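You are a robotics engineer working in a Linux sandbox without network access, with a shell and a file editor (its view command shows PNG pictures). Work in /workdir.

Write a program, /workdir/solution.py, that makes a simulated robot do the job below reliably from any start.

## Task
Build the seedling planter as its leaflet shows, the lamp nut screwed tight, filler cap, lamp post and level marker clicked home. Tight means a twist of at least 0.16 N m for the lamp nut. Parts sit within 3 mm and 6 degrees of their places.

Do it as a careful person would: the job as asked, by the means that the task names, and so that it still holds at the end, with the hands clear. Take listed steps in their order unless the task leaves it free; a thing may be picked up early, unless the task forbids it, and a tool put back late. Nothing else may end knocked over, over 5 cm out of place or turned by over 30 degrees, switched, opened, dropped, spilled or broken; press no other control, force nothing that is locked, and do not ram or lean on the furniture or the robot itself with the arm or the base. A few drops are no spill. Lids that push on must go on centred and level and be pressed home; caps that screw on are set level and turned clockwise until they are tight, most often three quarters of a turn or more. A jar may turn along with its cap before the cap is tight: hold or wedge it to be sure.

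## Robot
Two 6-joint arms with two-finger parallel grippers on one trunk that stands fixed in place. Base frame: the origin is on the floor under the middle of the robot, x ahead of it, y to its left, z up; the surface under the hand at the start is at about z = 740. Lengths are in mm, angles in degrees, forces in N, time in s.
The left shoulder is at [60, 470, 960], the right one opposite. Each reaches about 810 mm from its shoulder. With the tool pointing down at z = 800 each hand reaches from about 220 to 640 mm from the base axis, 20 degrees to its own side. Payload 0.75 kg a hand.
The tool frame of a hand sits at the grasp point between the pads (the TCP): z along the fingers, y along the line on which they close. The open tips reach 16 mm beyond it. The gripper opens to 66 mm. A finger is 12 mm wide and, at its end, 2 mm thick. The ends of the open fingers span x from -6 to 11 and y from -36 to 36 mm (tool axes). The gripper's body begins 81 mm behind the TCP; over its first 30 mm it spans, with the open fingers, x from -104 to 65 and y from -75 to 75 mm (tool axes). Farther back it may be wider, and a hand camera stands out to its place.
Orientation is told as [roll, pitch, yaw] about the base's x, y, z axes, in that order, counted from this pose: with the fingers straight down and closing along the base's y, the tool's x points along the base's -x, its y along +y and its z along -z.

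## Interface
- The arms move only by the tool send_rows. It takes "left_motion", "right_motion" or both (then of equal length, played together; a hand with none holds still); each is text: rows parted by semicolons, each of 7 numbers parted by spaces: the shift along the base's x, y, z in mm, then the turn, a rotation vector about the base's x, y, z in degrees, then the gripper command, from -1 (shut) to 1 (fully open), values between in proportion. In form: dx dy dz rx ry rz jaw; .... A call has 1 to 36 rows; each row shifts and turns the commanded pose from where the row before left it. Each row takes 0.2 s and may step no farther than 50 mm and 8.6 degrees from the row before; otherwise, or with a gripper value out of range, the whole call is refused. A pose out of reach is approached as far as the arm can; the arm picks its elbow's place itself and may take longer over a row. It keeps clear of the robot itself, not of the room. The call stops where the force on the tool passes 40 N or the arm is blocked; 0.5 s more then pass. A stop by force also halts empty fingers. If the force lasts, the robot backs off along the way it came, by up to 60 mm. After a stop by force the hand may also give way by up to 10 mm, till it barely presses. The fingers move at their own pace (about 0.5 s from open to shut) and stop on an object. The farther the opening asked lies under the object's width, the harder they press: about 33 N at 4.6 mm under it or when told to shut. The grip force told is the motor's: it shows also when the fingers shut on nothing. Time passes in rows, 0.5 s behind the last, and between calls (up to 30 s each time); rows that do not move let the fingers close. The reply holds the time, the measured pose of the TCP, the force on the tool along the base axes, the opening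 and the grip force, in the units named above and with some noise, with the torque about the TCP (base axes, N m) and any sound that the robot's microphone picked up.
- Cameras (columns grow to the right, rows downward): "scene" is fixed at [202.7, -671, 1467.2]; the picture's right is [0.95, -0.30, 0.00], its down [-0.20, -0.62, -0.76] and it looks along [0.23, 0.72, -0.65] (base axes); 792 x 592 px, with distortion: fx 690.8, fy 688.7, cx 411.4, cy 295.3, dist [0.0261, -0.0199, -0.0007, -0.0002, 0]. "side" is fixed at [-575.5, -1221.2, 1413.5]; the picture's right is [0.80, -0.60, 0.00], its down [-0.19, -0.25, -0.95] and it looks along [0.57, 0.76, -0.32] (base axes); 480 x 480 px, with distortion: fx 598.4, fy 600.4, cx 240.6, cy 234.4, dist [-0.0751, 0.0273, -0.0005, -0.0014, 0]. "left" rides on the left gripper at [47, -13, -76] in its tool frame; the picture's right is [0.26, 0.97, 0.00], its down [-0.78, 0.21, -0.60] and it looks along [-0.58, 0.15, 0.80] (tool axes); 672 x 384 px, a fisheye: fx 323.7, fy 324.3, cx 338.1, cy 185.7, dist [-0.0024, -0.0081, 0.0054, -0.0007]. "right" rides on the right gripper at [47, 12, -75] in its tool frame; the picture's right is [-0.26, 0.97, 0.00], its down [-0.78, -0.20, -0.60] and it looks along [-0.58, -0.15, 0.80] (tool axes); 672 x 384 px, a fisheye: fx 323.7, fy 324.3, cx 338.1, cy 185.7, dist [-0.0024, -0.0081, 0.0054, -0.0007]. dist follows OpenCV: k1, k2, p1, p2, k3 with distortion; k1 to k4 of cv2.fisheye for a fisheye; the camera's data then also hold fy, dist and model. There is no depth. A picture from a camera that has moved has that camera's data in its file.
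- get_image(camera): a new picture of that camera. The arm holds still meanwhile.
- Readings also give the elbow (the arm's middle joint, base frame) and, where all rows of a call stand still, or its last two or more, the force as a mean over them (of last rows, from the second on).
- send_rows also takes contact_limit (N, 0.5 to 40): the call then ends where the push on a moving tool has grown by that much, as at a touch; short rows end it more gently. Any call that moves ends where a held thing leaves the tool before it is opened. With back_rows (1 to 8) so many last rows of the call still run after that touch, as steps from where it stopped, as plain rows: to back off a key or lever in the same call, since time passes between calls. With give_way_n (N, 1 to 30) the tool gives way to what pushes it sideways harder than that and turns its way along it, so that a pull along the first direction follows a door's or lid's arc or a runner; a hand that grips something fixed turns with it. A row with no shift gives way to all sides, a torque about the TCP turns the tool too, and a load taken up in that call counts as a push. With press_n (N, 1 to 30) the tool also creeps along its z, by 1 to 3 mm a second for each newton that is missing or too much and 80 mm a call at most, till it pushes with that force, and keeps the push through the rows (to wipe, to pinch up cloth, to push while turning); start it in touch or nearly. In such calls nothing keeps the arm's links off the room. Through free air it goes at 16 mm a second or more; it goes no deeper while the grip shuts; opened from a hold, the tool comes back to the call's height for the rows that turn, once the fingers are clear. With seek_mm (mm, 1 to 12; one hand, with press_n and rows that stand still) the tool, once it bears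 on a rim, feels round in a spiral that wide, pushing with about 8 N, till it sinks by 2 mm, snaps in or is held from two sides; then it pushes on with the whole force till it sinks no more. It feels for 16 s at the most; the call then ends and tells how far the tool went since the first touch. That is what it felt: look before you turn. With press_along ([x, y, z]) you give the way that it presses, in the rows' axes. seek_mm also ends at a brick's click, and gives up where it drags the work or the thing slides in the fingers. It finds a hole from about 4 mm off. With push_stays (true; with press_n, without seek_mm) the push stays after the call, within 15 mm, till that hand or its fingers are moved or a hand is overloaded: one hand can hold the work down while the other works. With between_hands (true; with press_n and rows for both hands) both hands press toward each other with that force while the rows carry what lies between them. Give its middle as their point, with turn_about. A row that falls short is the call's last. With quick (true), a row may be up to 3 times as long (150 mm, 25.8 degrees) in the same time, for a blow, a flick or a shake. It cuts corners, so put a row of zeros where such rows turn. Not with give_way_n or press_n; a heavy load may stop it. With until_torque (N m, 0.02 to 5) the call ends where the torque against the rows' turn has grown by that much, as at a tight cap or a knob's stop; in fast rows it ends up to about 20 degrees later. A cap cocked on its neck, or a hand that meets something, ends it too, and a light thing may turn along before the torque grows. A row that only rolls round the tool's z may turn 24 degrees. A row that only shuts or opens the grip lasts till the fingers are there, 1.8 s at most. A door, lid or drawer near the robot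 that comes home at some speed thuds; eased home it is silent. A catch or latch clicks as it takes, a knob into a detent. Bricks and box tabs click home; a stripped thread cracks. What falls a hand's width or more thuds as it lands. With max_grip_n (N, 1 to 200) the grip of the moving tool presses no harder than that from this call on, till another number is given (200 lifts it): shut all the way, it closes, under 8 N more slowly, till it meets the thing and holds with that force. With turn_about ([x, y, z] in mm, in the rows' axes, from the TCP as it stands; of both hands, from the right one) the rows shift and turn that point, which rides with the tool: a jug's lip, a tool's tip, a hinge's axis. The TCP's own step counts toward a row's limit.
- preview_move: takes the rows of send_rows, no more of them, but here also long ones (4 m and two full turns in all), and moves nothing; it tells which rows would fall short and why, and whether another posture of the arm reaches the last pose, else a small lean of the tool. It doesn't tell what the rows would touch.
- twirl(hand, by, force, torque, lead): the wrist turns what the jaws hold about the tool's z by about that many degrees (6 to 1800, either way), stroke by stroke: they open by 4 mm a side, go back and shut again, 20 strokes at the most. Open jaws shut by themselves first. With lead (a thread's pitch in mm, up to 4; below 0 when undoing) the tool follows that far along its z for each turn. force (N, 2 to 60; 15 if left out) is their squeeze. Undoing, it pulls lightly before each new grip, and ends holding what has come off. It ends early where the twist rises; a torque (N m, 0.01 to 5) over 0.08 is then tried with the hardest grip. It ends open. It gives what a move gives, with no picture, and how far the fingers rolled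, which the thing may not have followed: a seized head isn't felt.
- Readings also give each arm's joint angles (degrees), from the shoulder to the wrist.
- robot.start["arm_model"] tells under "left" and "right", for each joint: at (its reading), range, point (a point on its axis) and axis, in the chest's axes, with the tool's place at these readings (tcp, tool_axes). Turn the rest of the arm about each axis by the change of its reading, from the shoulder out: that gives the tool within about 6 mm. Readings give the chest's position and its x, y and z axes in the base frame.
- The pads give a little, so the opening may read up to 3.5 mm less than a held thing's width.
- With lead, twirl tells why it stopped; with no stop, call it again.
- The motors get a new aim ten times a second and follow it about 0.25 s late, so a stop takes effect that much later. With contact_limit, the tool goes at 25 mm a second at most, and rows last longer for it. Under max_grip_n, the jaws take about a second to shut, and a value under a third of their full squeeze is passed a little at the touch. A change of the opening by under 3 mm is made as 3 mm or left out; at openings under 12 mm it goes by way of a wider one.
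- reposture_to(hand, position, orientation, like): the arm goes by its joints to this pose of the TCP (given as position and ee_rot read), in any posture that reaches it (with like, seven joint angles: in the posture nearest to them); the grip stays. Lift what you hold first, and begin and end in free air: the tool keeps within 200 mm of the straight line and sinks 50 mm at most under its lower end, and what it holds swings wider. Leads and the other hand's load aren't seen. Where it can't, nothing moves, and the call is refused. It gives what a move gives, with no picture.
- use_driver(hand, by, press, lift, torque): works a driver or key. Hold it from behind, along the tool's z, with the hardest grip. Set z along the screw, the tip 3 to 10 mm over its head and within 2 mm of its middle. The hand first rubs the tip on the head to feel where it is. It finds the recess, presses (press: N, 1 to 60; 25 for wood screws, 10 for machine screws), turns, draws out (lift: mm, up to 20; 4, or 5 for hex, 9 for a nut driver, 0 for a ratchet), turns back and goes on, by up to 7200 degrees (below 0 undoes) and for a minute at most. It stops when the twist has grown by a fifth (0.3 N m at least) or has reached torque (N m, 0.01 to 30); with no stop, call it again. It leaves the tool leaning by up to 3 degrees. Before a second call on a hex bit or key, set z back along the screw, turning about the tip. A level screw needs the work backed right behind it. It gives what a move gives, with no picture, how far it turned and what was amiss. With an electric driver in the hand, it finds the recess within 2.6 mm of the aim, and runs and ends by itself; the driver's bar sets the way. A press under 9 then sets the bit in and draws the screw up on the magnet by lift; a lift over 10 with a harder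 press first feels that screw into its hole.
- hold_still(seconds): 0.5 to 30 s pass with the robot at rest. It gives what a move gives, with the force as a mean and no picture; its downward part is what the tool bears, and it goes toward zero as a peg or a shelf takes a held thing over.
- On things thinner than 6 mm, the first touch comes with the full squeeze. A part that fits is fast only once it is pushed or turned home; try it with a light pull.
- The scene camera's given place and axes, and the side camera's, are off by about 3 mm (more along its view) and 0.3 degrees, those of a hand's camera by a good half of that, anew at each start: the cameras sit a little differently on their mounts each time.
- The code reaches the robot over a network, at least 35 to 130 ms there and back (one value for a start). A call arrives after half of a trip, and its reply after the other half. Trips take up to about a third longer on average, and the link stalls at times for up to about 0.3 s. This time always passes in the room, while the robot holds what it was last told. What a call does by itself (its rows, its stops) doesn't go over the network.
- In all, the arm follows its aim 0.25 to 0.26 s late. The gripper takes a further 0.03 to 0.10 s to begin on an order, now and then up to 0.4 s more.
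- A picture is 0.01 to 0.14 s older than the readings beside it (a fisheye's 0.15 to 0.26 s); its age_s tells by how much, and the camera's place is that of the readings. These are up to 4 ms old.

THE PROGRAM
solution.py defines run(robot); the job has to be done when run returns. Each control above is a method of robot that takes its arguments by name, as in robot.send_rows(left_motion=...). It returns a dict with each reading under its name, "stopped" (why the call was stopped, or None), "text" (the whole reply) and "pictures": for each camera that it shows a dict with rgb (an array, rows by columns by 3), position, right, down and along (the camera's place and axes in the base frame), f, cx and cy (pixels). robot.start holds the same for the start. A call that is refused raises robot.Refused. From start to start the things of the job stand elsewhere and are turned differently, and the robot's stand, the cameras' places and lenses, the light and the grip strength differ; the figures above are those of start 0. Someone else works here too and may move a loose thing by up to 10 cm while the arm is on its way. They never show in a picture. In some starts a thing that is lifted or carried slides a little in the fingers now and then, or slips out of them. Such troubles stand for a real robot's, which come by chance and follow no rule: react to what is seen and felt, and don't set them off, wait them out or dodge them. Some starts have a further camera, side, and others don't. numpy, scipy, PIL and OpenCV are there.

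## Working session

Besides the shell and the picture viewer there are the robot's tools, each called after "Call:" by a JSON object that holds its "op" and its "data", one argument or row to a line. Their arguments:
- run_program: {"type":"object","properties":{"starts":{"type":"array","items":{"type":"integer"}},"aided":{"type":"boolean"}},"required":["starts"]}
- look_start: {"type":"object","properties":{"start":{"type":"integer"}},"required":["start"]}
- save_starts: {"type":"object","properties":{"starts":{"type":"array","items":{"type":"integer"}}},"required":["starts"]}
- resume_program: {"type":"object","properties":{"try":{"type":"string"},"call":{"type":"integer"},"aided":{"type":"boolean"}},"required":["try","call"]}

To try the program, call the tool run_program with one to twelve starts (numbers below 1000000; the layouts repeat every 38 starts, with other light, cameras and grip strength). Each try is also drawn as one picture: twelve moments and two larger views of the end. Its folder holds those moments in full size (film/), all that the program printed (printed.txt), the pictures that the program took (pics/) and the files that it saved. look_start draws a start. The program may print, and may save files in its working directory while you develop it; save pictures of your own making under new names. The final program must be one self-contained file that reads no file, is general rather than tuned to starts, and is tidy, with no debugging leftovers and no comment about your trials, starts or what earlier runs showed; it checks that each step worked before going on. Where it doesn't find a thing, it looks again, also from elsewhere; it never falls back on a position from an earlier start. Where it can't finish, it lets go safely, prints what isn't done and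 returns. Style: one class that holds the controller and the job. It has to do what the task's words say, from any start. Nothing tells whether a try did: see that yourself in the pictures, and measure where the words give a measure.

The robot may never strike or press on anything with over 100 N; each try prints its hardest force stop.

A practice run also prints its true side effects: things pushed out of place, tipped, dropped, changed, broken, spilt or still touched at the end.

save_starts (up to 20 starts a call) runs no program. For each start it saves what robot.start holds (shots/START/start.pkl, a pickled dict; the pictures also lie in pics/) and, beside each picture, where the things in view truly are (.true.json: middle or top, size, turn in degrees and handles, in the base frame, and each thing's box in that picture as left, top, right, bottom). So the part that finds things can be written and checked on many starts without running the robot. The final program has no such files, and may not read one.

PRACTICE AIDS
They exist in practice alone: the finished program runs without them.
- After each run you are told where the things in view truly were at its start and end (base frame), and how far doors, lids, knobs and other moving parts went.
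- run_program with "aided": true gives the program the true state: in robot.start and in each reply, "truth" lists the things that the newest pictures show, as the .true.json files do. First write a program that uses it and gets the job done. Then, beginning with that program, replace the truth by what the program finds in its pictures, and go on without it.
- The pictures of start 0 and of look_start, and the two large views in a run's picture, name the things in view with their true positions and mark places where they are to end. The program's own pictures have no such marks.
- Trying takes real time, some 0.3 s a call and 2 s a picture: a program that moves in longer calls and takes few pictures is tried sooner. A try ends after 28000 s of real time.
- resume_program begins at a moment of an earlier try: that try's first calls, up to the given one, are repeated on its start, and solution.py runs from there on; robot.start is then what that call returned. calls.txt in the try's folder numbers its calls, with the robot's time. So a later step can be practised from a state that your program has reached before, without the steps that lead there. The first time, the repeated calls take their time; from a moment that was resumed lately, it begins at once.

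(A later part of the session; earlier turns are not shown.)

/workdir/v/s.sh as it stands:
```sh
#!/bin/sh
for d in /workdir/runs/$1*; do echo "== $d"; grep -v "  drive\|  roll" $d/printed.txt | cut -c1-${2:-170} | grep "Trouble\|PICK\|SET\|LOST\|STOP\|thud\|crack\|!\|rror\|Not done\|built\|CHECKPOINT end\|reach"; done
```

```bash
cd /workdir && cat src/6_job.py
```

```text
    # ------------------------------------------------------------ handling

    def find(self, thing, first=None):
        """Looks for a thing where it last was, and then all over the table."""
        sights = []
        last = [] if thing.base is None else [(self.pose(thing)[:2, 3], far) for far in (250, 300, 330)]
        kin = [self.pose(t)[:2, 3] for t in self.all(thing.name) if t.base is not None] or [WORKPLACES[0][:2, 3]]
        for spot, far in last + [(spot, 280) for spot in SEARCH_SPOTS[norm(SEARCH_SPOTS - np.mean(kin, 0)).argsort()]]:
            hand = min(self.hands, key=lambda h: norm(h.shoulder[:2] - spot) - 80 * h.out)
            hand, first = first or hand, None
            hand.opening = 66
            sights.append(self.view(hand, np.r_[spot, TABLE + 20], far, [s for s in sights[-2:] if s is not None]))
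            if sights[-1] is not None and self.look(hand, thing):
                return
        raise Trouble('the %s is not to be found' % thing.name)

    def pick(self, thing, way):
        """Grips a thing by a planned way, aiming anew from just above it."""
        hand, planned, rest = way.hand, self.pose(thing), thing.rest
        hand.opening = 66
        self.travel(hand, backed(planned @ way.grasp, HOVER))
        for _ in range(3):
            if not self.look(hand, thing):
                self.lose(thing)
                raise Trouble('the %s is not where it was' % thing.name)
            shift = difference(planned, self.pose(thing))
            if norm(shift[:3]) > 20 or norm(shift[3:]) > 15 * DEGREE or thing.rest is not rest:
                raise Trouble('the %s has been moved' % thing.name)
            above = backed(self.pose(thing) @ way.grasp, HOVER)
            if norm(difference(self.pose(hand), above)[:2]) < 6:
                break
            self.glide(hand, above)
        tool = self.pose(thing) @ way.grasp
        hand.opening = min(way.width + PICK_SPARE, 66)
        self.glide(hand, backed(tool, 22))
        self.glide(hand, backed(tool, 3), 8)
        self.settle(hand, tool, PINCH, 0.9)
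        base = inverse(self.pose(hand)) @ self.pose(thing)
        self.grip(hand, 0, thing.kind.squeeze)
        if abs(hand.gap - way.width + 1.5) > 4:
            self.let_go(hand, way.width + PICK_SPARE)
            self.loosen(thing, [5, 5, 0, 0, 0, 0])
            raise Trouble('the %s was missed' % thing.name)
        base[1, 3] -= apply(base @ way.grasp, PINCH)[1]
        self.put(thing, hand, base, [1, 0.5, 1, 0.8, 1, 1.2])
        hand.held, hand.holds = thing, []

    def take(self, thing, way):
        """Grips a thing, lifts it clear, and sees how it sits in the fingers."""
        hand = way.hand
        rise = 45 if thing.parent or self.ground(thing, self.pose(thing)) else 38 if thing.name == 'post' else 22
        self.pick(thing, way)
        self.note_load(hand, thing.model.size / 200)
        self.glide(hand, lifted(self.pose(hand), rise), free=False)
        self.look(hand, thing)

    def let_go(self, hand, opening):
        """Opens the fingers and draws them back."""
        hand.held = None
        self.note_load(hand, 0)
        self.grip(hand, min(opening, 66))
        self.glide(hand, backed(self.pose(hand), 45), 14, free=False)

    def tool_for(self, hand, parent, seat, rise):
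        """The tool's pose that holds its thing at a seat in the parent's frame, but higher by rise."""
        held = hand.held
        return self.pose(parent) @ lifted(seat, rise) @ inverse(held.base @ nudge(self.x[held.slot]))

    def miss(self, thing, parent, seat):
        """Where a thing is from its seat."""
        return difference(self.pose(parent) @ seat, self.pose(thing))

    def set_down(self, hand, seat, spin):
        """Sets the held thing down at a free seat on the table."""
        thing = hand.held
        self.travel(hand, self.tool_for(hand, None, seat @ spin, 20))
        self.look(hand, thing)
        self.glide(hand, self.tool_for(hand, None, seat @ spin, -1.5), 7, free=False)
        self.put_on_table(thing, self.pose(thing), thing.kind.parked @ spin, 2, 3)
        self.let_go(hand, hand.gap + PICK_SPARE)

    def park(self, thing, kept_clear, onward=None):
        """Moves a thing to a free seat, if need be one from which it is easily taken to its onward fitting."""
        start = self.pose(thing)
        least = self.plan(thing, start, start, SETTING_DOWN).cost
        for seat in itertools.islice(self.free_seats(thing, kept_clear), 60 * (least < np.inf)):
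            if onward is None or self.plan(thing, seat, self.goal(onward), onward).cost < EASY:
                way = self.plan(thing, start, seat, SETTING_DOWN)
                if way.cost < least + 3:
                    self.take(thing, way)
                    self.set_down(way.hand, seat, way.spin)
                    return True
        return False

    def free_hand(self, hand):
        """Sets down what a hand holds."""
        thing = hand.held
        if thing.name == 'trough':
            self.put_on_table(thing, self.pose(thing), STANDING, 8, 5)
            return self.let_go(hand, 30)
        obstacles, options = self.obstacles(thing), []
        for seat in itertools.islice(self.free_seats(thing), 24):
            for angle in range(0, 360, max(360 // thing.kind.fold, 30)):
                tool = self.tool_for(hand, None, seat @ upright(0, 0, 0, angle), 0)
                options.append((self.strain(hand, tool, lifted(tool, 40)) + awkwardness(tool) + len(options) / 200,
                                tool, seat, upright(0, 0, 0, angle)))
        for cost, tool, seat, spin in sorted(options, key=lambda option: option[0]):
            if cost < np.inf and self.grip_room(hand, tool, hand.gap, True, obstacles) > 2:
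                return self.set_down(hand, seat, spin)
        raise Trouble('no place to set the %s down' % thing.name)

    # ------------------------------------------------------------ the trough

    def survey(self):
        """Finds the cameras' mounts and the parts."""
        for hand in self.hands:
            hand.mount = fit_mount(self.photograph(hand), hand.mount, hand.gap)
            self.look(hand)
        for hand, spots in zip(self.hands[::-1], SURVEY[::-1]):
            for spot in spots:
                if self.view(hand, np.r_[spot, TABLE + 20]) is not None:
                    self.look(hand)

    def find_all(self):
        """Seeks the parts not yet seen, and the leaflet, which stands behind the trough and is to be kept clear of."""
        for thing in self.things:
            if not thing.known:
                self.find(thing)
        leaflet, behind = self.new_thing('leaflet', LEAFLET), self.pose(self.the('trough'))[:3, 3] + [160, 0, 0]
        hand, sights = self.hands[0], []
        while len(sights) < 3 and not leaflet.known:
            sights.append(self.view(hand, behind - [130, 0, 0], 300, [s for s in sights if s is not None]))
            self.try_places(self.photograph(hand), hand, leaflet,
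                            [(frame(behind + [x, y, 0]) @ LEAFLET_SLOPE, LEAFLET_SLOPE)
                             for x in (-15, 15) for y in range(-90, 91, 30)], 0.4)
        self.fixtures.append(obstacle(leaflet.model, self.pose(leaflet) if leaflet.known else frame(behind) @ LEAFLET_SLOPE))
        self.fixtures.append(obstacle(shape(HOLDER), self.pose(self.the('post'))))
        self.floor, self.workplace = 0, max(WORKPLACES, key=lambda pose: min(self.trough_room(pose), 20))

    def trough_room(self, pose):
        """How clear of the large parts the trough would be at a pose."""
        P = self.the('trough').model.P
        P = apply(pose, P[P[:, 2] > 55][::3] * [1, 1, 0.2])
        return self.clearance(np.c_[P, 0 * P[:, 0]], self.obstacles(*[t for t in self.things if t.name not in ('deck', 'head')]))

    def trough_route(self, start, point, target):
        """The roomiest way to tow a point of the trough to a target."""
        first, last = apply(start, point)[:2], target[:2]
        share, routes = np.linspace(0, 1, int(norm(last - first) / 12) + 3)[1:, None], []
        for bow in (0, -0.06, 0.06, -0.12, 0.12, -0.18, 0.18):
            aside = 4 * bow * share * (1 - share) * (last - first)[::-1] * [-1, 1]
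            route = towed(start, point, first + share * (last - first) + aside)
            routes.append((sum(min(self.trough_room(T) - 14, 0) for T in route) - abs(bow), route))
        return max(routes, key=lambda entry: entry[0])[1]

    def clear_way(self, route):
        """Sets aside the small parts that the trough would meet on a route, and the nut if the post would stand by it."""
        for thing in self.things:
            corridor = [obstacle(self.the('trough').model, T) for T in route]
            if thing.name == 'nut':
                corridor.append(obstacle(ELBOW_ROOM, route[-1] @ upright(*SOCKET, 0)))
            foot = np.r_[self.pose(thing)[:2, 3], TABLE + 3, thing.model.hi[0]]
            if thing.model.size < 60 and self.clearance(foot[None], corridor) < 18:
                if not thing.known:
                    self.find(thing)
                    raise Trouble('the %s has been moved' % thing.name)
                self.park(thing, corridor)

    def tow(self, grip, route):
        """Pinches the trough's wall and draws it along a route; the wrist follows its swing. Returns whether a hand could."""
        trough, best, (point, yaws, width) = self.the('trough'), Bag(cost=np.inf), grip
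        obstacles = self.obstacles(trough)
        for hand, yaw, tilt in itertools.product(self.hands, yaws, TILTS[:7]):
            held = grasp(point, yaw, tilt)
            tools = [backed(route[0] @ held, HOVER)] + [T @ held for T in route[::4] + route[-1:]]
            cost = self.strain(hand, *tools) + (tilt / 25) ** 2
            if cost < best.cost and min(self.room(hand, tool, hand_balls(25), obstacles) for tool in tools) > 8:
                best = Bag(cost=cost, hand=hand, grasp=held, width=width)
        if best.cost == np.inf:
            return False
        hand = best.hand
        self.pick(trough, best)
        tools = [self.tool_for(hand, None, T, 0) for T in route]
        self.drive(hand, paced(hand.shoulder, np.array([self.joints(hand, tool) for tool in tools]), 25), free=False)
        self.drive(hand, [2 * self.joints(hand, tools[-1]) - hand.q], free=False)
        self.put_on_table(trough, self.pose(trough), STANDING, 8, 5)
        self.let_go(hand, 30)
        self.find(trough, hand)
        return True

    def fetch_trough(self, tolerance=12):
        """Tows the trough, end by end, to where both arms reach all of it; from too far off, by its side at first."""
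        trough = self.the('trough')
        *ends, side = trough.kind.grips
        for _ in range(7):
            if not trough.known:
                self.find(trough)
            start = self.pose(trough)
            tows = []
            for grip in ends:
                here, target = tows[-1][1][-1] if tows else start, apply(self.workplace, grip[0])
                if norm(apply(here, grip[0]) - target) > tolerance:
                    tows.append((grip, self.trough_route(here, grip[0], target)))
            if not tows:
                return
            self.clear_way([start] + [T for _, route in tows for T in route])
            if not self.tow(*tows[0]):
                nearer = apply(start, side[0]) + 80 * unit(self.workplace[:3, 3] - start[:3, 3])
                route = self.trough_route(start, side[0], nearer)
                self.clear_way(route)
                if not self.tow(side, route):
                    raise Trouble('no way to tow the trough')

    # ------------------------------------------------------------ fitting parts

    def goal(self, how):
        return self.pose(self.the(how.parent)) @ how.seat

    def guides(self, parent):
        """A parent, and the large parts that are fitted to it and so show where it is."""
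        return [parent] + [t for t in self.things if t.parent is parent and t.done and t.model.size > 100]

    def aim_held(self, hand, parent):
        """Looks at the held thing, which may have slid in the fingers, and at what it is to go into."""
        self.look(hand, hand.held, *self.guides(parent))
        if not any(guide.seen for guide in self.guides(parent)):
            raise Trouble('the %s is not seen' % parent.name)

    def bear(self, hand, stages):
        """Moves the held thing through stages of (true pose, force at its foot, rows); the joints' give makes the force."""
        held, path, q = hand.held, [], hand.q
        in_tool = held.base @ nudge(self.x[held.slot])
        for pose, force, rows in stages:
            goal = self.joints(hand, pose @ inverse(in_tool))
            tool, points, axes = forward(hand.shoulder, goal)
            goal = goal + COMPLIANCE * torques(points, axes, (tool @ in_tool)[:3, 3], force)
            path += list(np.linspace(q, goal, rows + 1)[1:])
            q = goal
        return self.drive(hand, path, free=False)

    def lead_in(self, hand, parent, seat, how, attempt):
        """Starts the held thing in its seat. If it is to lean, one side dips in first and feels its way to the wall.

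        Each attempt takes another side; a thing that goes in level is then aimed a little toward that side.
        """
        thing, foot = hand.held, hand.held.model.lo[2] * UP
        balls, obstacles = hand_balls(hand.gap), self.obstacles(thing)
        slack = -np.sign(how.reach) * how.slack if how.lean else 1.3 * (attempt > 0)

        def leaning(side, shift, rise, share=1.0):
            tipped = frame(shift * side + rise * UP + foot, turn(share * how.lean * np.cross(UP, side))) @ frame(-foot)
            return seat @ frame(how.entry * UP) @ tipped

        def cost(side):
            tool = self.tool_for(hand, parent, leaning(side, slack, 0), 0)
            return self.strain(hand, tool) + max(6 - self.room(hand, tool, balls, obstacles), 0)

        sides = sorted(((cost(side), side) for side in np.c_[unit(QUADRANTS), np.zeros(4)]), key=lambda entry: entry[0])
        if sides[0][0] > 14:
            raise Trouble('the %s sits badly in the fingers' % thing.name)
        sides = [side for rating, side in sides if rating < sides[0][0] + 4]
        side = sides[attempt % len(sides)]
        above = self.tool_for(hand, parent, leaning(side, slack, abs(how.reach) * how.lean + 4), 0)
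        self.glide(hand, above, 8)
        self.settle(hand, above, apply(inverse(self.pose(hand)) @ self.pose(thing), foot), 0.9)
        place = self.pose(parent)
        toward = np.sign(how.reach) * (place @ seat)[:3, :3] @ side
        stages = [(leaning(side, slack, 0), -2 * UP, 3), (leaning(side, 0, 0), 3 * toward - 2 * UP, 4),
                  (leaning(side, 0, -2, 0.6), 2 * toward - 2 * UP, 2), (leaning(side, 0, -4, 0), -2 * UP, 3)]
        if not how.lean:
            stages = [(leaning(side, slack, -5), -1.5 * UP, 4)]
        self.bear(hand, [(place @ pose, force, rows) for pose, force, rows in stages])

    def push(self, hand, force):
        """Presses the held thing straight down, harder and harder up to about that force, until it snaps in."""
        pose = self.pose(hand.held)
        for share in np.linspace(0.2, 1, 6):
            if self.snaps or not self.bear(hand, [(pose, -share * force * UP, 1)]):
                break
        self.bear(hand, [(self.pose(hand.held), 0 * UP, 1)])

    def insert(self, hand, parent, seat, how):
        """Lowers the held thing into its seat and clicks it home; where it lands on the rim, it is lifted and aimed anew."""
        thing = hand.held
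        self.snaps = 0
        for attempt in range(5):
            self.travel(hand, self.tool_for(hand, parent, seat, how.entry + 14))
            self.aim_held(hand, parent)
            self.lead_in(hand, parent, seat, how, attempt)
            self.look(hand, thing, *self.guides(parent))
            miss = self.miss(thing, parent, seat)
            if not self.snaps and (miss[2] > how.entry - 2 or norm(miss[3:5]) > 6 * DEGREE):
                continue
            if not self.snaps:
                goal, down = self.pose(parent) @ lifted(seat, thing.kind.drop), -1.5 * UP * (not thing.kind.drop)
                shakes = [*np.c_[QUADRANTS[[0, 1, 3, 2]], -np.ones(4)] * how.shake, 0] if how.shake else []
                self.bear(hand, [(goal, down, 4)] + [(goal, down + shake, 2) for shake in shakes])
            if how.force:
                self.push(hand, how.force)
            if self.snaps if how.force else self.miss(thing, parent, seat)[2] < thing.kind.drop + max(how.entry / 2.5, 7):
                return
        raise Trouble('the %s does not go in' % thing.name)

    def check_seat(self, hand, thing, how):
        """Sees that a thing sits in its seat; if in doubt, from another side too."""
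        parent, sights = thing.parent, [self.pose(hand)[:3, 2]]
        for again in (True, False):
            self.look(hand, thing, *self.guides(parent))
            miss = self.miss(thing, parent, how.seat)
            if how.force or thing.seen and norm(miss[:3]) < 3 and norm(miss[3:5]) < how.play:
                return
            if again:
                hand.opening = 66
                self.view(hand, apply(self.pose(thing), thing.model.middle), 170, sights)
        if not thing.seen:
            self.lose(thing)
        raise Trouble('the %s does not sit in its place' % thing.name)

    def make_handy(self, thing, how):
        """Brings a thing nearer, or else sets aside the neighbour that keeps the hand from it. Returns whether either went."""
        if self.park(thing, [], how):
            return True
        start = self.pose(thing)
        around = [obstacle(ELBOW_ROOM, upright(*start[:2, 3]))]
        loose = [t for t in self.things if t is not thing and not t.parent and t.name != 'trough']
        for other in sorted(loose, key=lambda t: norm(self.pose(t)[:3, 3] - start[:3, 3]))[:3]:
            if self.plan(thing, start, start, SETTING_DOWN, other).cost < np.inf:
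                if not other.known:
                    self.find(other)
                    return True
                if self.park(other, around, FITTINGS['post'][0] if other.name == 'post' else None):
                    return True
        return False

    def choose(self, name, how):
        """The loose part of that name that is best taken to its seat next, and the way to do it."""
        for moves in range(4):
            loose, options = [t for t in self.all(name) if not t.done], []
            for thing in [self.the('trough')] + loose:
                if not thing.known:
                    self.find(thing)
            loose.sort(key=lambda t: min(norm(h.shoulder - self.pose(t)[:3, 3]) for h in self.hands))
            for thing in [t for t in loose if t.parent] or loose:
                options.append((thing, self.plan(thing, self.pose(thing), self.goal(how), how)))
                if options[-1][1].cost < EASY:
                    return options[-1]
            thing, way = min(options, key=lambda option: option[1].cost)
            if moves == 3 or way.cost < EASY + 3 * moves or not self.make_handy(thing, how):
                break
        if way.cost == np.inf:
            raise Trouble('no way to carry the %s' % name)
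        return thing, way

    def fit_in(self, name, how):
        """Takes a part from where it is to its seat."""
        if not self.the('deck').parent:
            self.fetch_trough(35)
        thing, way = self.choose(name, how)
        hand, parent = way.hand, self.the(how.parent)
        self.take(thing, way)
        self.insert(hand, parent, how.seat @ way.spin, how)
        if name == 'nut':
            self.roll(hand, -STROKE)
            self.wind(hand)
        self.put(thing, parent, how.seat, [0.8, 0.8, 0.8, 1.2, 1.2, 1.2 * (thing.kind.fold < 24)])
        self.let_go(hand, way.width + PLACE_SPARE)
        self.check_seat(hand, thing, how)
        thing.done = True

    def wind(self, hand):
        """Turns the gripped nut clockwise through one stroke, and in small steps once it resists. Returns whether it is tight."""
        twists = [0, 0]
        while hand.q[5] < STROKE - 12 * DEGREE and len(twists) < 40:
            if max(twists[-2:]) < 0.12:
                self.roll(hand, STROKE - 8 * DEGREE, until_torque=0.08)
            self.roll(hand, hand.q[5] + 8 * DEGREE)
            twists.append(hand.twist)
            if np.mean(twists[-2:]) > TIGHT:
                return True
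        return False

    def tighten(self):
        """Screws the lamp nut down, stroke by stroke, until it is tight on the lamp head."""
        nut, head = self.the('nut'), self.the('head')

        def centred(hand):
            tool = frame(apply(self.pose(nut), 20.5 * UP), self.pose(nut.parent)[:3, :3]) @ pointing(0, 0)
            return tool @ frame(R=turn((0, 0, hand.q[5] - self.joints(hand, tool)[5])))

        hand = min(self.hands, key=lambda hand: self.strain(hand, centred(hand)))
        hand.opening = 46
        self.travel(hand, backed(centred(hand), 25))
        for _ in range(11):
            self.roll(hand, -STROKE)
            self.put(nut, nut.parent, frame(self.miss(nut, nut.parent, STANDING)[2] * UP), [0.4, 0.4, 1.5, 0.5, 0.5, 0])
            if not self.look(hand, nut, head) and not nut.seen:
                raise Trouble('the nut is not seen on the post')
            self.settle(hand, centred(hand), PINCH, 0.8)
            self.grip(hand, 0)
            tight = hand.gap > 24 and self.wind(hand)
            self.grip(hand, 46)
            if tight:
                self.let_go(hand, 46)
                self.loosen(head, [0.3, 0.3, 0.3, 2, 2, 2])
                self.loosen(nut, [0, 0, 1.5, 0, 0, 0])
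                self.look(hand, nut, head)
                if self.miss(nut, head, frame(head.model.hi[2] * UP))[2] > 3:
                    raise Trouble('the nut binds above the lamp head')
                return
        raise Trouble('the nut does not get tight')

    # ------------------------------------------------------------ the job

    def insist(self, step, *arguments):
        """Does a step; after a trouble the hands are freed, and it is tried again."""
        for tries_left in range(5, -1, -1):
            try:
                for hand in self.hands:
                    if hand.held:
                        self.free_hand(hand)
                return step(*arguments)
            except Trouble as trouble:
                print('Trouble: %s.' % trouble)
                if not tries_left:
                    raise

    def withdraw(self):
        """Lets go of all, and takes the hands clear."""
        for hand in sorted(self.hands, key=lambda hand: not hand.out):
            try:
                self.insist(self.rest, hand)
            except Trouble:
                print('The %s hand could not be taken clear.' % hand.name)

    def build(self):
        steps = [('look over the table', self.survey), ('find the parts', self.find_all), ('fetch the trough', self.fetch_trough),
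                 *[('fit the ' + name, self.fit_in, name, how) for name, fittings in FITTINGS.items() for how in fittings],
                 ('tighten the nut', self.tighten)]
        try:
            while steps:
                self.insist(*steps[0][1:])
                del steps[0]
            print('The planter is built.')
        except Trouble:
            print('Not done: %s.' % ', '.join(step[0] for step in steps))
        self.withdraw()


def run(robot):
    Builder(robot).build()
```

Call:
{"op": "run_program", "data": {
  "starts": [41,47],
  "aided": true
}}

```text
start 41: the program ran to its end; ended at 1193 s after 667 calls; force stops 0; side effects: none; picture: runs/032_start41/film.png
truly, at the start (base frame, mm): planter trough middle [564.0, 49.0, 771.0], turned -88.0 degrees; water pump middle [443.0, 155.0, 765.0], turned -123.0 degrees; level float middle [413.0, 79.0, 782.0], turned -72.0 degrees; planter deck middle [526.0, 291.0, 757.0], turned 3.0 degrees; net pot middle [397.0, 400.0, 760.0], turned -111.0 degrees; seedling plug middle [339.0, 442.0, 770.0], turned -87.0 degrees; grow dome middle [443.0, -327.0, 760.0], turned -103.0 degrees; net pot middle [516.0, 432.0, 760.0], turned -98.0 degrees; seedling plug middle [419.0, 470.0, 770.0], turned -7.0 degrees; grow dome middle [431.0, -400.0, 760.0], turned -99.0 degrees; net pot middle [602.0, 398.0, 760.0], turned -82.0 degrees; seedling plug middle [594.0, 469.0, 770.0], turned 33.0 degrees; grow dome middle [565.0, -410.0, 760.0], turned -111.0 degrees; net pot middle [784.0, 348.0, 760.0], turned -86.0 degrees; seedling plug middle [532.0, 511.0, 770.0], turned 30.0 degrees; grow dome middle [743.0, -279.0, 760.0], turned -78.0 degrees
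truly, at the end (base frame, mm): planter trough middle [396.0, 3.0, 771.0], turned 180.0 degrees; water pump middle [441.0, -8.0, 771.0], turned 180.0 degrees; level float middle [291.0, -9.0, 788.0], turned -66.0 degrees; planter deck middle [395.0, 21.0, 813.0], turned 180.0 degrees; net pot middle [291.0, 44.0, 794.0], turned -111.0 degrees; seedling plug middle [291.0, 43.0, 806.0], turned -88.0 degrees; grow dome middle [359.0, 44.0, 826.0], turned -101.0 degrees; net pot middle [359.0, 44.0, 794.0], turned -102.0 degrees; seedling plug middle [359.0, 44.0, 806.0], turned -11.0 degrees; grow dome middle [291.0, 44.0, 826.0], turned -100.0 degrees; net pot middle [429.0, 44.0, 794.0], turned -72.0 degrees; seedling plug middle [476.0, 126.0, 759.0], turned 141.0 degrees; grow dome middle [430.0, 44.0, 826.0], turned -89.0 degrees; net pot middle [487.0, 122.0, 758.0], turned -114.0 degrees; seedling plug middle [429.0, 44.0, 806.0], turned 43.0 degrees; grow dome middle [499.0, 43.0, 826.0], turned 176.0 degrees
-0.07  0.07  0.18  0.23 -0.15] tcp [-0.8 -0.7  0.2] 
#655    drive r 1 mv [ 0.   0.1 -0.1 -0.2 -0.2  0.1] err [-0.06  0.08 -0.07  0.22  0.08 -0.15] tcp [-0.2  0.1 -0.5] 
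#656  grip 0 gap 27.6 F 32.3
   #658 send_rows STOP stopped in row 6 (right hand): the torque grew by the amount asked; the commanded pose is now the measured one []
#658    roll to 140 at -49.9 twist -0.20 gap 27.4 z 963.7 stopped in row 6 (right hand): the torque grew by the amount asked; the commanded pose is now the measured one
#659    roll to -42 at -44.2 twist 0.25 gap 27.4 z 963.7 
#660    roll to -36 at -38.7 twist 0.32 gap 27.4 z 963.7 
#661    roll to -31 at -33.2 twist 0.39 gap 27.4 z 963.6 
#662  grip 46 gap 46.3 F 0.0
#663  grip 46 gap 46.3 F 0.0
#664    drive r 5 mv [  0.    1.8 -12.   -0.   10.1  -0. ] err [ 0.   -0.11  0.96  0.07 -0.69 -1.04] tcp [-0.2  0.1 -3.9] C F[-15.8, -20.3, -8.0] gap 46.3
#665  look r nut[0.97/0.85/40] d=[ 0.6  0.2 -0.9 -0.1  0.1 -0.3] head[0.96/0.70/80] d=[ 0.4  0.3  0.  -1.1 -0.2 -0.5]
#665  miss nut [-0.6 -0.  -0.2 -1.3 -0.1  0.5]
The planter is built.
#666    drive r 15 mv [-39.3 -63.2  87.2  -0.1 -24.7  40.9] err [-0.12 -0.16  0.03  0.19 -0.25 -1.51] tcp [0.6 0.3 0.5] 
#667    drive l 1 mv [ 0.4  0.9 -0.1 -0.3 -0.3  0.6] err [-0.15  1.23  0.05  0.12 -0.05 -0.25] tcp [ 0.4 -0.3 -5.3] 
#667 CHECKPOINT end t=1193 real 2003
trough(396.8,23.0,739.7 y179.9 l0.1); deck(396.2,23.4,794.9 y179.9 l0.5); head(396.2,-55.3,921.0 y179.8 l1.5); post(396.6,-55.2,765.3 y-179.7 l0.2); pump(442.2,-5.1,745.7 y179.9 l0.2); pot(291.3,45.1,773.2 y179.9 l1.5); pot(431.2,45.3,773.8 y179.9 l0.7); pot(361.2,45.2,773.4 y179.9 l1.0); pot(501.7,45.4,774.4 y179.9 l1.0); plug(360.6,45.1,774.8 y179.9 l1.3); plug(290.8,44.6,774.3 y179.9 l1.6); plug(501.6,44.7,775.9 y179.9 l0.4); plug(431.6,44.5,775.2 y179.9 l0.5); dome(430.6,45.1,805.7 y179.9 l1.0); dome(360.6,46.1,805.2 y179.9 l1.6); dome(291.9,45.3,805.1 y179.9 l1.2); dome(501.1,45.7,805.7 y179.9 l1.1); float(292.0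,-6.6,746.2 y179.9 l0.3); cap(501.0,-6.8,806.8 y179.9 l0.5); nut(396.8,-54.6,943.1 y-179.7 l0.2); marker(290.6,-6.7,821.3 y179.9 l1.0)
left off [ 0.31  0.32 -0.14 -0.67 -0.91 -0.62] sag [ 0.   -0.01 -0.05 -0.08  0.16  0.  ] shift [-4.07  3.12  1.35] lag [-0.08 -0.14 -0.07 -0.45 -0.34 -0.3   0.16  0.7   0.38  0.08  0.13  0.09]
right off [-0.93 -0.07  0.31  2.83  0.47  4.  ] sag [ 0.   -0.01 -0.05  0.04 -0.02  0.  ] shift [ 3.37 -0.42  0.57] lag [-0.08 -0.14 -0.08 -0.84 -0.14 -0.3   0.14  1.08  0.28  0.12  0.09  0.2 ]

start 47: the program ran to its end; ended at 1036 s after 592 calls; force stops 0; side effects: none; picture: runs/032_start47/film.png
truly, at the start (base frame, mm): planter trough middle [573.0, 55.0, 771.0], turned -89.0 degrees; water pump middle [449.0, 174.0, 765.0], turned -114.0 degrees; level float middle [381.0, 10.0, 782.0], turned -91.0 degrees; planter deck middle [543.0, 297.0, 757.0], turned 3.0 degrees; net pot middle [303.0, 339.0, 760.0], turned -66.0 degrees; seedling plug middle [442.0, 516.0, 770.0], turned -89.0 degrees; grow dome middle [354.0, -363.0, 760.0], turned -99.0 degrees; net pot middle [402.0, 419.0, 760.0], turned -61.0 degrees; seedling plug middle [523.0, 492.0, 770.0], turned -77.0 degrees; grow dome middle [484.0, -409.0, 760.0], turned -82.0 degrees; net pot middle [524.0, 419.0, 760.0], turned -96.0 degrees; seedling plug middle [601.0, 480.0, 770.0], turned 3.0 degrees; grow dome middle [603.0, -373.0, 760.0], turned -71.0 degrees; net pot middle [734.0, 363.0, 760.0], turned -108.0 degrees; seedling plug middle [789.0, 445.0, 770.0], turned 55.0 degrees; grow dome middle [761.0, -356.0, 760.0], turned -71.0 degrees
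truly, at the end (base frame, mm): planter trough middle [398.0, 14.0, 771.0], turned -177.0 degrees; water pump middle [443.0, 6.0, 771.0], turned 2.0 degrees; level float middle [294.0, -2.0, 788.0], turned -94.0 degrees; planter deck middle [396.0, 33.0, 813.0], turned -177.0 degrees; net pot middle [291.0, 49.0, 794.0], turned -68.0 degrees; seedling plug middle [290.0, 49.0, 806.0], turned -91.0 degrees; grow dome middle [291.0, 48.0, 826.0], turned -99.0 degrees; net pot middle [361.0, 54.0, 794.0], turned -57.0 degrees; seedling plug middle [360.0, 54.0, 806.0], turned -73.0 degrees; grow dome middle [361.0, 55.0, 826.0], turned -35.0 degrees; net pot middle [429.0, 56.0, 794.0], turned -96.0 degrees; seedling plug middle [429.0, 57.0, 806.0], turned 6.0 degrees; grow dome middle [429.0, 57.0, 826.0], turned -69.0 degrees; net pot middle [501.0, 58.0, 794.0], turned -135.0 degrees; seedling plug middle [502.0, 58.0, 806.0], turned -34.0 degrees; grow dome middle [502.0, 59.0, 826.0], turned -69.0 degrees
twist -0.02 gap 45.6 z 967.1 
#581  miss nut [ -0.2  -0.  179.6  -0.1  -0.1   0. ]
#582  look r nut[1.00/0.83/52] d=[-0.3 -0.1 -0.9  0.  -0.1 -0.1] head[0.90/0.56/56] d=[-0.1 -0.1  0.  -0.  -0.  -0.1]
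#583  grip 0 gap 28.5 F 24.8
   #584 send_rows STOP stopped in row 7 (right hand): the torque grew by the amount asked; the commanded pose is now the measured one []
#584    roll to 140 at -54.8 twist -0.19 gap 28.5 z 966.2 stopped in row 7 (right hand): the torque grew by the amount asked; the commanded pose is now the measured one
#585    roll to -47 at -49.3 twist 0.26 gap 28.5 z 966.2 
#586    roll to -41 at -43.7 twist 0.37 gap 28.7 z 966.3 
#587  grip 46 gap 45.6 F 0.0
#588  grip 46 gap 45.6 F 0.0
#589    drive r 5 mv [ -0.    4.6 -17.4  -0.   12.8  -0. ] err [-0.02  0.8  -0.59 -0.04  0.4  -0.9 ] tcp [ 0.6  0.1 -4.6] C F[-16.6, -19.3, -8.2] gap 45.6
#590  look r nut[1.00/0.89/42] d=[ 0.3  0.5 -1.2 -0.1  0.2 -0.1] head[1.00/0.89/86] d=[ 0.1  0.5 -0.  -0.8 -0.  -0.6]
#590  miss nut [-0.5  0.  -0.6 -1.5 -0.1  0.5]
The planter is built.
#591    drive r 16 mv [-37.8 -67.6  99.5  -0.1 -33.1  54.5] err [-0.11  0.3  -0.16  0.22 -0.36 -1.5 ] tcp [ 2.1  0.7 -0.4] 
#592    drive l 1 mv [-0.1  1.  -0.3 -0.1 -0.  -0. ] err [-0.16  0.37  0.27  0.05  0.01  0.18] tcp [-1.2 -0.2 -2.8] 
#592 CHECKPOINT end t=1036 real 1752
trough(398.3,20.3,739.8 y-178.3 l0.1); deck(398.6,20.7,796.5 y-178.4 l0.7); head(400.9,-58.3,921.3 y-179.0 l1.4); post(400.8,-57.9,765.4 y-178.4 l0.2); pump(443.7,-6.4,745.9 y-178.3 l0.4); pot(292.5,39.4,776.7 y-178.4 l0.8); pot(432.4,44.5,775.6 y-178.4 l0.9); pot(502.9,45.5,774.9 y-178.4 l0.6); pot(363.4,41.6,775.9 y-178.4 l1.9); plug(433.0,43.9,776.9 y-178.4 l0.4); plug(503.1,45.5,776.3 y-178.4 l1.4); plug(362.8,41.4,777.2 y-178.4 l1.9); plug(292.9,39.4,778.0 y-178.4 l1.5); dome(293.4,38.5,808.7 y-178.4 l2.3); dome(363.3,42.2,807.6 y-178.4 l2.1); dome(432.4,44.2,807.4 y-178.4 l0.4); dome(504.6,45.8,806.5 y-178.4 l1.1); float(294.5,-12.3,745.8 y-178.3 l0.1); cap(504.3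,-6.6,806.3 y-178.4 l0.7); nut(401.4,-57.8,943.0 y-178.4 l0.2); marker(295.8,-11.5,824.0 y-178.4 l1.3)
left off [ 0.86 -0.13 -0.49 -6.67  1.64  0.2 ] sag [ 0.   -0.01 -0.05  0.04 -0.11  0.  ] shift [12.59  1.38 -1.5 ] lag [-0.08 -0.13 -0.07 -0.5  -0.24 -0.3   0.1   0.65  0.36  0.07  0.11  0.15]
right off [ 0.1   0.58 -0.22 -4.18 -1.06  0.28] sag [ 0.    0.   -0.04  0.09  0.33  0.  ] shift [-13.13  -2.3    1.36] lag [-0.08 -0.15 -0.07 -0.74 -0.16 -0.3   0.11  1.16  0.27  0.13  0.12  0.12]
```

View /workdir/runs/032_start41/film.png

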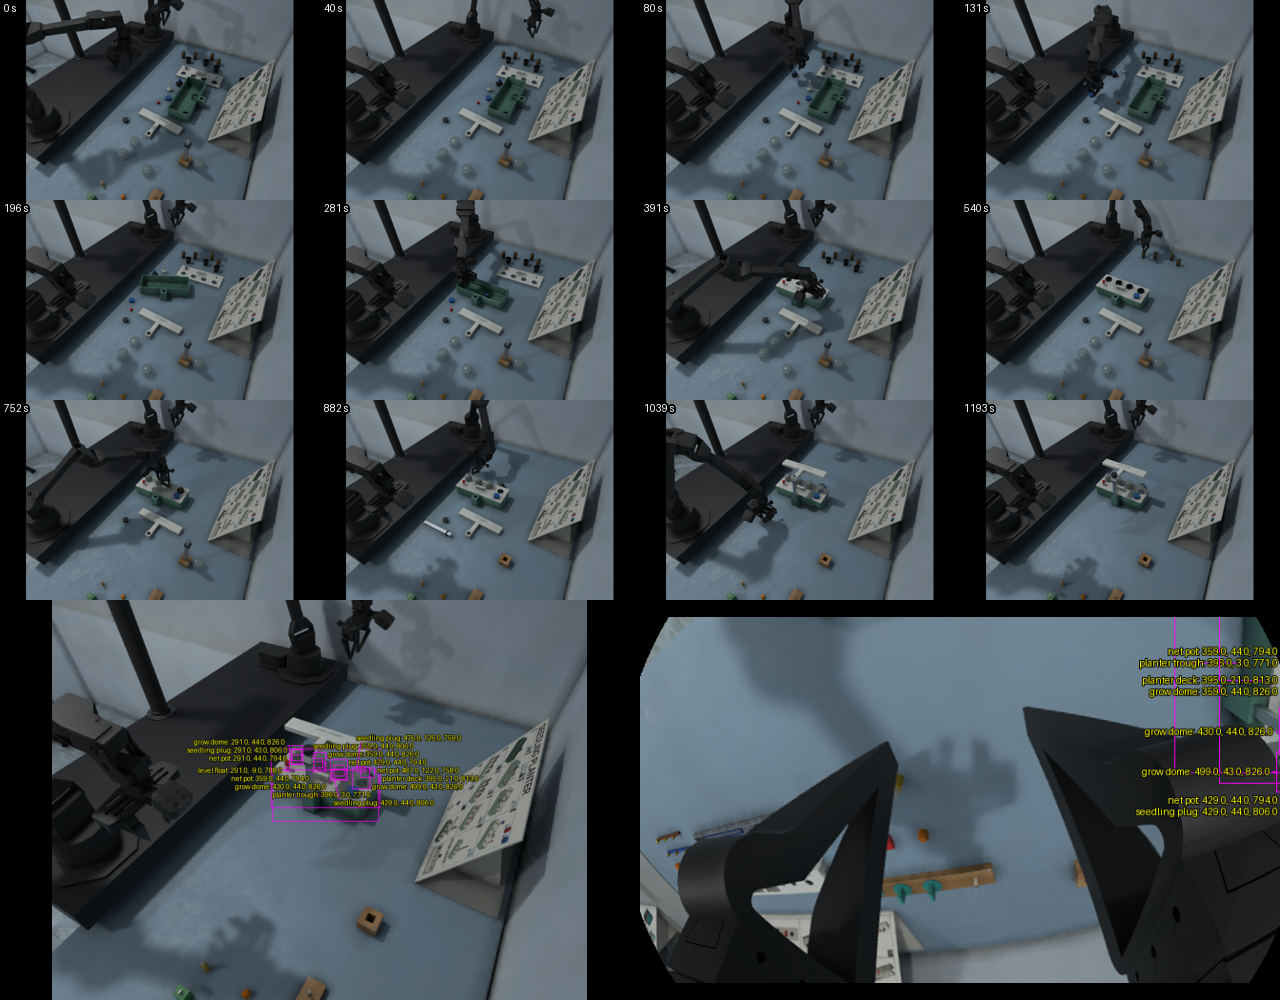

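```bash
cd /workdir && v/s.sh 032 220
```

```text
== /workdir/runs/032_start41
#32 PICK pump (443.9,157.0,739.9 y57.3 l0.1) left cost 1.4 tilt 20 [-41.  35.  11.   7.  25. -12.]
#41 SET DOWN pump (262.0,160.0,740.0 y57.3 l0.0)
#46 PICK float (414.0,79.9,740.1 y-0.0 l0.1) left cost 0.0 tilt 0 [-48.  48. -22.   1.  65. -62.]
#54 SET DOWN float (302.0,220.0,740.0 y-0.0 l0.0)
#59 PICK cap (441.6,14.1,739.8 y0.0 l0.0) left cost 0.4 tilt 10 [-53.  58. -37.   8.  62. 140.]
#67 SET DOWN cap (262.0,-100.0,740.0 y0.0 l0.0)
#73 PICK marker (406.3,-44.1,740.3 y0.0 l0.0) right cost 0.0 tilt 0 [ 52.  54. -27.  -3.  63. 137.]
#82 SET DOWN marker (302.0,-160.0,740.0 y0.0 l0.0)
#87 PICK trough (546.0,50.2,739.9 y-88.4 l0.2) right cost 0.2 tilt 10 [  42.   59.  -45.   -9.   68. -143.]
#100 PICK trough (383.0,77.4,740.0 y-156.3 l0.0) left cost 0.2 tilt 10 [-40.  39.  -6.  12.  55. -69.]
#113 PICK pump (263.4,157.0,739.9 y-121.4 l0.0) left cost 1.9 tilt 20 [-53.  36.   8.  -7.  65. 164.]
#134 PICK float (301.7,220.7,740.0 y-0.2 l0.0) left cost 0.0 tilt 0 [ -46.   21.   31.    1.   39. -134.]
#150 PICK deck (527.0,292.7,739.8 y2.6 l0.1) left cost 0.4 tilt 10 [-18.  50. -22.  -3.  72. -18.]
#168 PICK marker (301.2,-161.5,740.0 y-0.1 l0.0) right cost 0.0 tilt 0 [  54.   30.   22.   -3.   38. -146.]
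#189 PICK cap (262.8,-101.5,739.8 y-90.0 l0.0) right cost 0.7 tilt 20 [53. 38.  7. 20. 54. 48.]
#212 PICK pot (397.4,403.2,739.9 y0.0 l0.0) left cost 0.0 tilt 0 [-11.  21.  31.   1.  40. -41.]
#232 PICK pot (517.5,435.8,739.8 y0.0 l0.1) left cost 0.0 tilt 0 [ -5.  36.   2.   1.  54. -64.]
#249 PICK pot (604.1,401.2,739.9 y-0.0 l0.1) left cost 0.0 tilt 0 [ -7.  52. -30.   1.  69. -96.]
#266 PICK pot (786.9,350.5,739.9 y-0.0 l0.0) left cost 4.3 tilt 48 [-12.  68. -49.  22.  26. 153.]
#275 SET DOWN pot (262.0,360.0,740.0 y-0.0 l0.0)
#280 PICK pot (262.3,360.6,740.0 y134.7 l0.0) left cost 0.7 tilt 20 [-19.  16.  43. -14.  49. -21.]
#296 PICK plug (339.2,445.4,740.2 y-0.0 l0.0) left cost 0.0 tilt 0 [ -6.  12.  44.   1.  35. -35.]
#312 PICK plug (419.9,473.5,740.2 y0.0 l0.0) left cost 0.0 tilt 0 [ -0.  22.  27.   1.  43. -14.]
#330 PICK plug (534.4,515.7,740.0 y0.0 l0.1) left cost 0.0 tilt 0 [  5.  38.  -4.   1.  57. -84.]
#349 PICK plug (596.0,472.1,740.5 y-0.0 l0.1) left cost 0.5 tilt 20 [   2.   37.    1.  -10.   34. -154.]
#368 PICK dome (432.7,-400.2,740.1 y-0.0 l0.0) right cost 0.0 tilt 0 [11. 26. 24. -3. 40. 51.]
#387 PICK dome (442.8,-327.3,740.2 y0.0 l0.0) right cost 0.1 tilt 10 [ 19.  26.  24.   6.  30. -38.]
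#407 PICK dome (567.3,-410.6,740.3 y-0.0 l0.0) right cost 0.6 tilt 20 [  4.  36.   8.  16.  29. 134.]
#426 PICK post (687.2,-294.2,739.9 y-0.7 l0.2) right cost 3.1 tilt 45 [ 21.  37. -16. -34.  29.  39.]
#434 SET DOWN post (227.2,-299.1,747.8 y-0.7 l88.6)
#439 PICK dome (741.4,-279.1,740.1 y0.0 l0.0) right cost 2.5 tilt 38 [ 13.  65. -44.  16.  33. 146.]
Trouble: the dome sits badly in the fingers.
#461 SET DOWN dome (262.0,-100.0,740.0 y61.2 l0.0)
#466 PICK dome (262.9,-102.9,740.0 y151.3 l0.0) left cost 1.1 tilt 10 [ -68.   61.  -44.   -6.   67. -141.]
   #488 send_rows   ['left hand out of reach, approached as far as the arm can: row 11 (row 11: joint 2, 5 at its end (1 is at the shoulder); short by 6.0 mm and 0.0 degrees)']
#489  look l !dome[0.16/0.06/57] d=[-0.2 -0.1  0.   0.  -0.  -0.1] deck[0.96/0.88/26] d=[ 0.9 -1.1 -3.2  1.3  0.7 -0.1]
Trouble: the dome sits badly in the fingers.
#489 SET DOWN dome (262.0,160.0,740.0 y-120.4 l0.0)
#491  look l !dome[0.05/0.02/57] d=[-0.2 -0.  -0.2 -0.   0.   0. ]
#494 PICK dome (264.1,158.0,740.0 y-90.4 l0.0) left cost 0.3 tilt 10 [-61.  23.  31.  15.  31. 123.]
Trouble: the dome has been moved.
#496 PICK dome (252.0,151.3,740.0 y-0.0 l0.0) left cost 0.3 tilt 10 [-64.  23.  31.  16.  31. 120.]
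#516 PICK post (226.6,-296.6,747.8 y-0.9 l88.6) right cost 4.0 tilt 44 [  21.   51.  -11.   11.   91. -168.]
Trouble: the post was missed.
#525 PICK post (226.1,-297.4,747.7 y-0.8 l88.5) right cost 4.0 tilt 44 [  21.   51.  -10.   11.   90. -169.]
   #532 send_rows STOP stopped in row 7 (right hand): the held thing left the tool; the commanded pose is now the measured one []
Trouble: the post slipped out.
#534  look r !post[] d=[0. 0. 0. 0. 0. 0.]
#536 PICK post (229.5,-296.8,747.8 y-0.1 l88.6) right cost 4.0 tilt 44 [  21.   52.  -12.   11.   91. -169.]
#556 PICK head (474.8,-253.3,739.7 y176.5 l0.2) right cost 0.0 tilt 0 [ 29.  39.   0.  -3.  50. -62.]
#577 PICK nut (320.3,-235.8,739.7 y0.0 l0.1) right cost 0.0 tilt 0 [ 43.  25.  31.  -3.  34. 128.]
#588  look r nut[] d=[ 0.  -0.1  0.1  0.   0.  -0. ] !post[] d=[-0.1 -0.4 -0.   0.   0.   0. ] head[0.96/0.82/73] d=[-0.1 -0.5  0.   0.1  0.1  0. ]
#595  look r nut[] d=[-0.1 -0.   0.  -0.   0.   0. ] !post[] d=[-0.2 -0.2  0.1 -0.   0.   0. ] head[0.88/0.61/55] d=[-0.2 -0.1  0.2  0.1  0.1  0. ]
#603  look r nut[1.00/0.89/50] d=[ 0.1 -0.2  0.3  1.2 -0.1  0. ] !post[] d=[ 0.1 -0.   0.1  0.  -0.   0. ] head[0.88/0.71/82] d=[ 0.1 -0.   0.1 -0.   0.1  0. ]
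   #658 send_rows STOP stopped in row 6 (right hand): the torque grew by the amount asked; the commanded pose is now the measured one []
The planter is built.
#667 CHECKPOINT end t=1193 real 2003
== /workdir/runs/032_start47
#28 PICK pump (452.9,162.1,740.0 y64.8 l0.1) left cost 0.0 tilt 0 [-40.  43.  -8.   7.  54. -14.]
#37 SET DOWN pump (262.0,160.0,740.0 y64.8 l0.0)
#42 PICK float (381.6,-1.5,740.0 y0.0 l0.0) right cost 0.0 tilt 0 [ 54.  58. -42.   4.  75. 144.]
#51 SET DOWN float (262.0,-100.0,740.0 y0.0 l0.0)
#56 PICK cap (435.6,51.5,739.8 y-0.0 l0.0) left cost 0.0 tilt 0 [-50.  56. -32.   7.  65. -64.]
#68 SET DOWN cap (342.0,180.0,740.0 y-0.0 l0.0)
#73 PICK marker (353.5,-43.4,740.1 y-0.0 l0.0) right cost 0.0 tilt 0 [ 54.  49. -20.   4.  61.  84.]
#82 SET DOWN marker (282.0,-160.0,740.0 y-0.0 l0.0)
#87 PICK trough (557.7,41.3,740.0 y-90.1 l0.2) right cost 0.7 tilt 10 [  39.   63.  -53.   -2.   74. -140.]
#100 PICK trough (392.8,72.2,740.0 y-157.7 l0.0) left cost 0.1 tilt 0 [-39.  41. -11.   7.  59. 120.]
#113 PICK pump (262.4,160.7,740.1 y64.1 l0.0) left cost 0.3 tilt 10 [-56.  30.  19.   0.  49. -25.]
#135 PICK float (264.4,-97.4,740.0 y0.1 l0.0) right cost 0.0 tilt 0 [ 60.  32.   9.   4.  50. -30.]
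#154 PICK deck (549.7,283.2,740.1 y2.3 l0.2) left cost 0.3 tilt 0 [-20.  45. -13.   7.  57. -22.]
#172 PICK marker (283.2,-159.1,740.2 y-0.1 l0.0) right cost 0.0 tilt 0 [ 53.  30.  20.   4.  41. -52.]
#195 PICK cap (341.1,181.3,739.9 y0.4 l0.1) left cost 0.6 tilt 20 [-39.  37.  10. -12.  56. -42.]
#215 PICK pot (311.2,331.3,740.0 y0.0 l0.2) left cost 0.0 tilt 0 [-32.  12.  46.   7.  31.  14.]
#234 PICK pot (411.4,408.4,740.2 y0.0 l0.1) left cost 0.0 tilt 0 [ -11.   20.   32.    6.   37. -100.]
#254 PICK pot (534.6,406.7,740.3 y-0.0 l0.2) left cost 0.0 tilt 0 [ -9.  37.   0.   7.  52. -23.]
#277 PICK pot (745.1,346.4,740.2 y0.0 l0.1) left cost 1.4 tilt 30 [  -8.   63.  -46.   -9.   45. -149.]
#297 PICK plug (453.3,506.8,740.3 y-0.0 l0.1) left cost 0.0 tilt 0 [  5.  24.  22.   7.  43. -25.]
#313 PICK plug (534.6,480.6,740.1 y0.0 l0.1) left cost 0.0 tilt 0 [  0.  36.   1.   7.  53. -29.]
#332 PICK plug (615.2,466.8,740.5 y-0.0 l0.1) left cost 0.0 tilt 0 [ -1.  50. -27.   7.  66.  -1.]
#352 PICK plug (805.8,427.3,740.8 y-0.0 l0.1) left cost 4.0 tilt 45 [  -1.   68.  -49.  -14.   29. -152.]
#369 PICK dome (347.2,-373.5,739.8 y0.0 l0.0) right cost 0.0 tilt 0 [17. 18. 39.  4. 34. 92.]
#388 PICK dome (477.0,-424.9,740.1 y-0.0 l0.0) right cost 0.2 tilt 10 [   8.   28.   20.   -3.   34. -151.]
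#409 PICK dome (595.2,-388.8,739.9 y-0.0 l0.0) right cost 0.6 tilt 20 [  5.  42.  -5.  18.  36. 145.]
#429 PICK dome (753.6,-373.9,740.0 y-0.0 l0.0) right cost 5.6 tilt 45 [  2.  65. -43.  43.  33. 125.]
#438 SET DOWN dome (262.0,-380.0,740.0 y-0.0 l0.0)
   #439 send_rows   ['right hand out of reach, approached as far as the arm can: row 36 (row 36: joint 5 at its end (1 is at the shoulder); short by 6.0 mm and 3.0 degrees)']
#444 PICK dome (258.5,-381.7,740.0 y-149.4 l0.0) right cost 2.4 tilt 30 [ 35.  24.  37. -11.  58. -14.]
#465 PICK post (679.5,-313.3,739.4 y-1.8 l0.2) right cost 1.9 tilt 38 [  18.   39.  -23.  -16.   40. -149.]
#484 PICK head (511.0,-298.7,739.3 y178.4 l0.1) right cost 0.2 tilt 10 [ 17.  42.  -4.  16.  50. -79.]
#506 PICK nut (548.7,-255.6,739.2 y-0.0 l0.0) right cost 0.4 tilt 0 [ 23.  53. -27.   4.  65. 113.]
#517  look r nut[] d=[-0.1  0.2 -0.1  0.  -0.  -0. ] !post[] d=[-0.1  0.1 -0.   0.  -0.   0.1] head[0.92/0.80/69] d=[-0.2 -0.2 -0.1  0.   0.   0.1]
#520  look r nut[] d=[0.  0.1 0.  0.  0.  0. ] !post[] d=[-0.   0.1 -0.   0.   0.   0. ] head[0.86/0.56/51] d=[-0.  0. -0.  0.  0.  0.]
#528  look r nut[1.00/0.89/50] d=[ 0.5 -0.1  0.2  1.1 -0.1 -0.1] !post[] d=[ 0.4  0.2  0.1  0.   0.  -0.1] head[0.82/0.69/82] d=[ 0.4  0.2  0.1  0.   0.1 -0.2]
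   #584 send_rows STOP stopped in row 7 (right hand): the torque grew by the amount asked; the commanded pose is now the measured one []
The planter is built.
#592 CHECKPOINT end t=1036 real 1752
```

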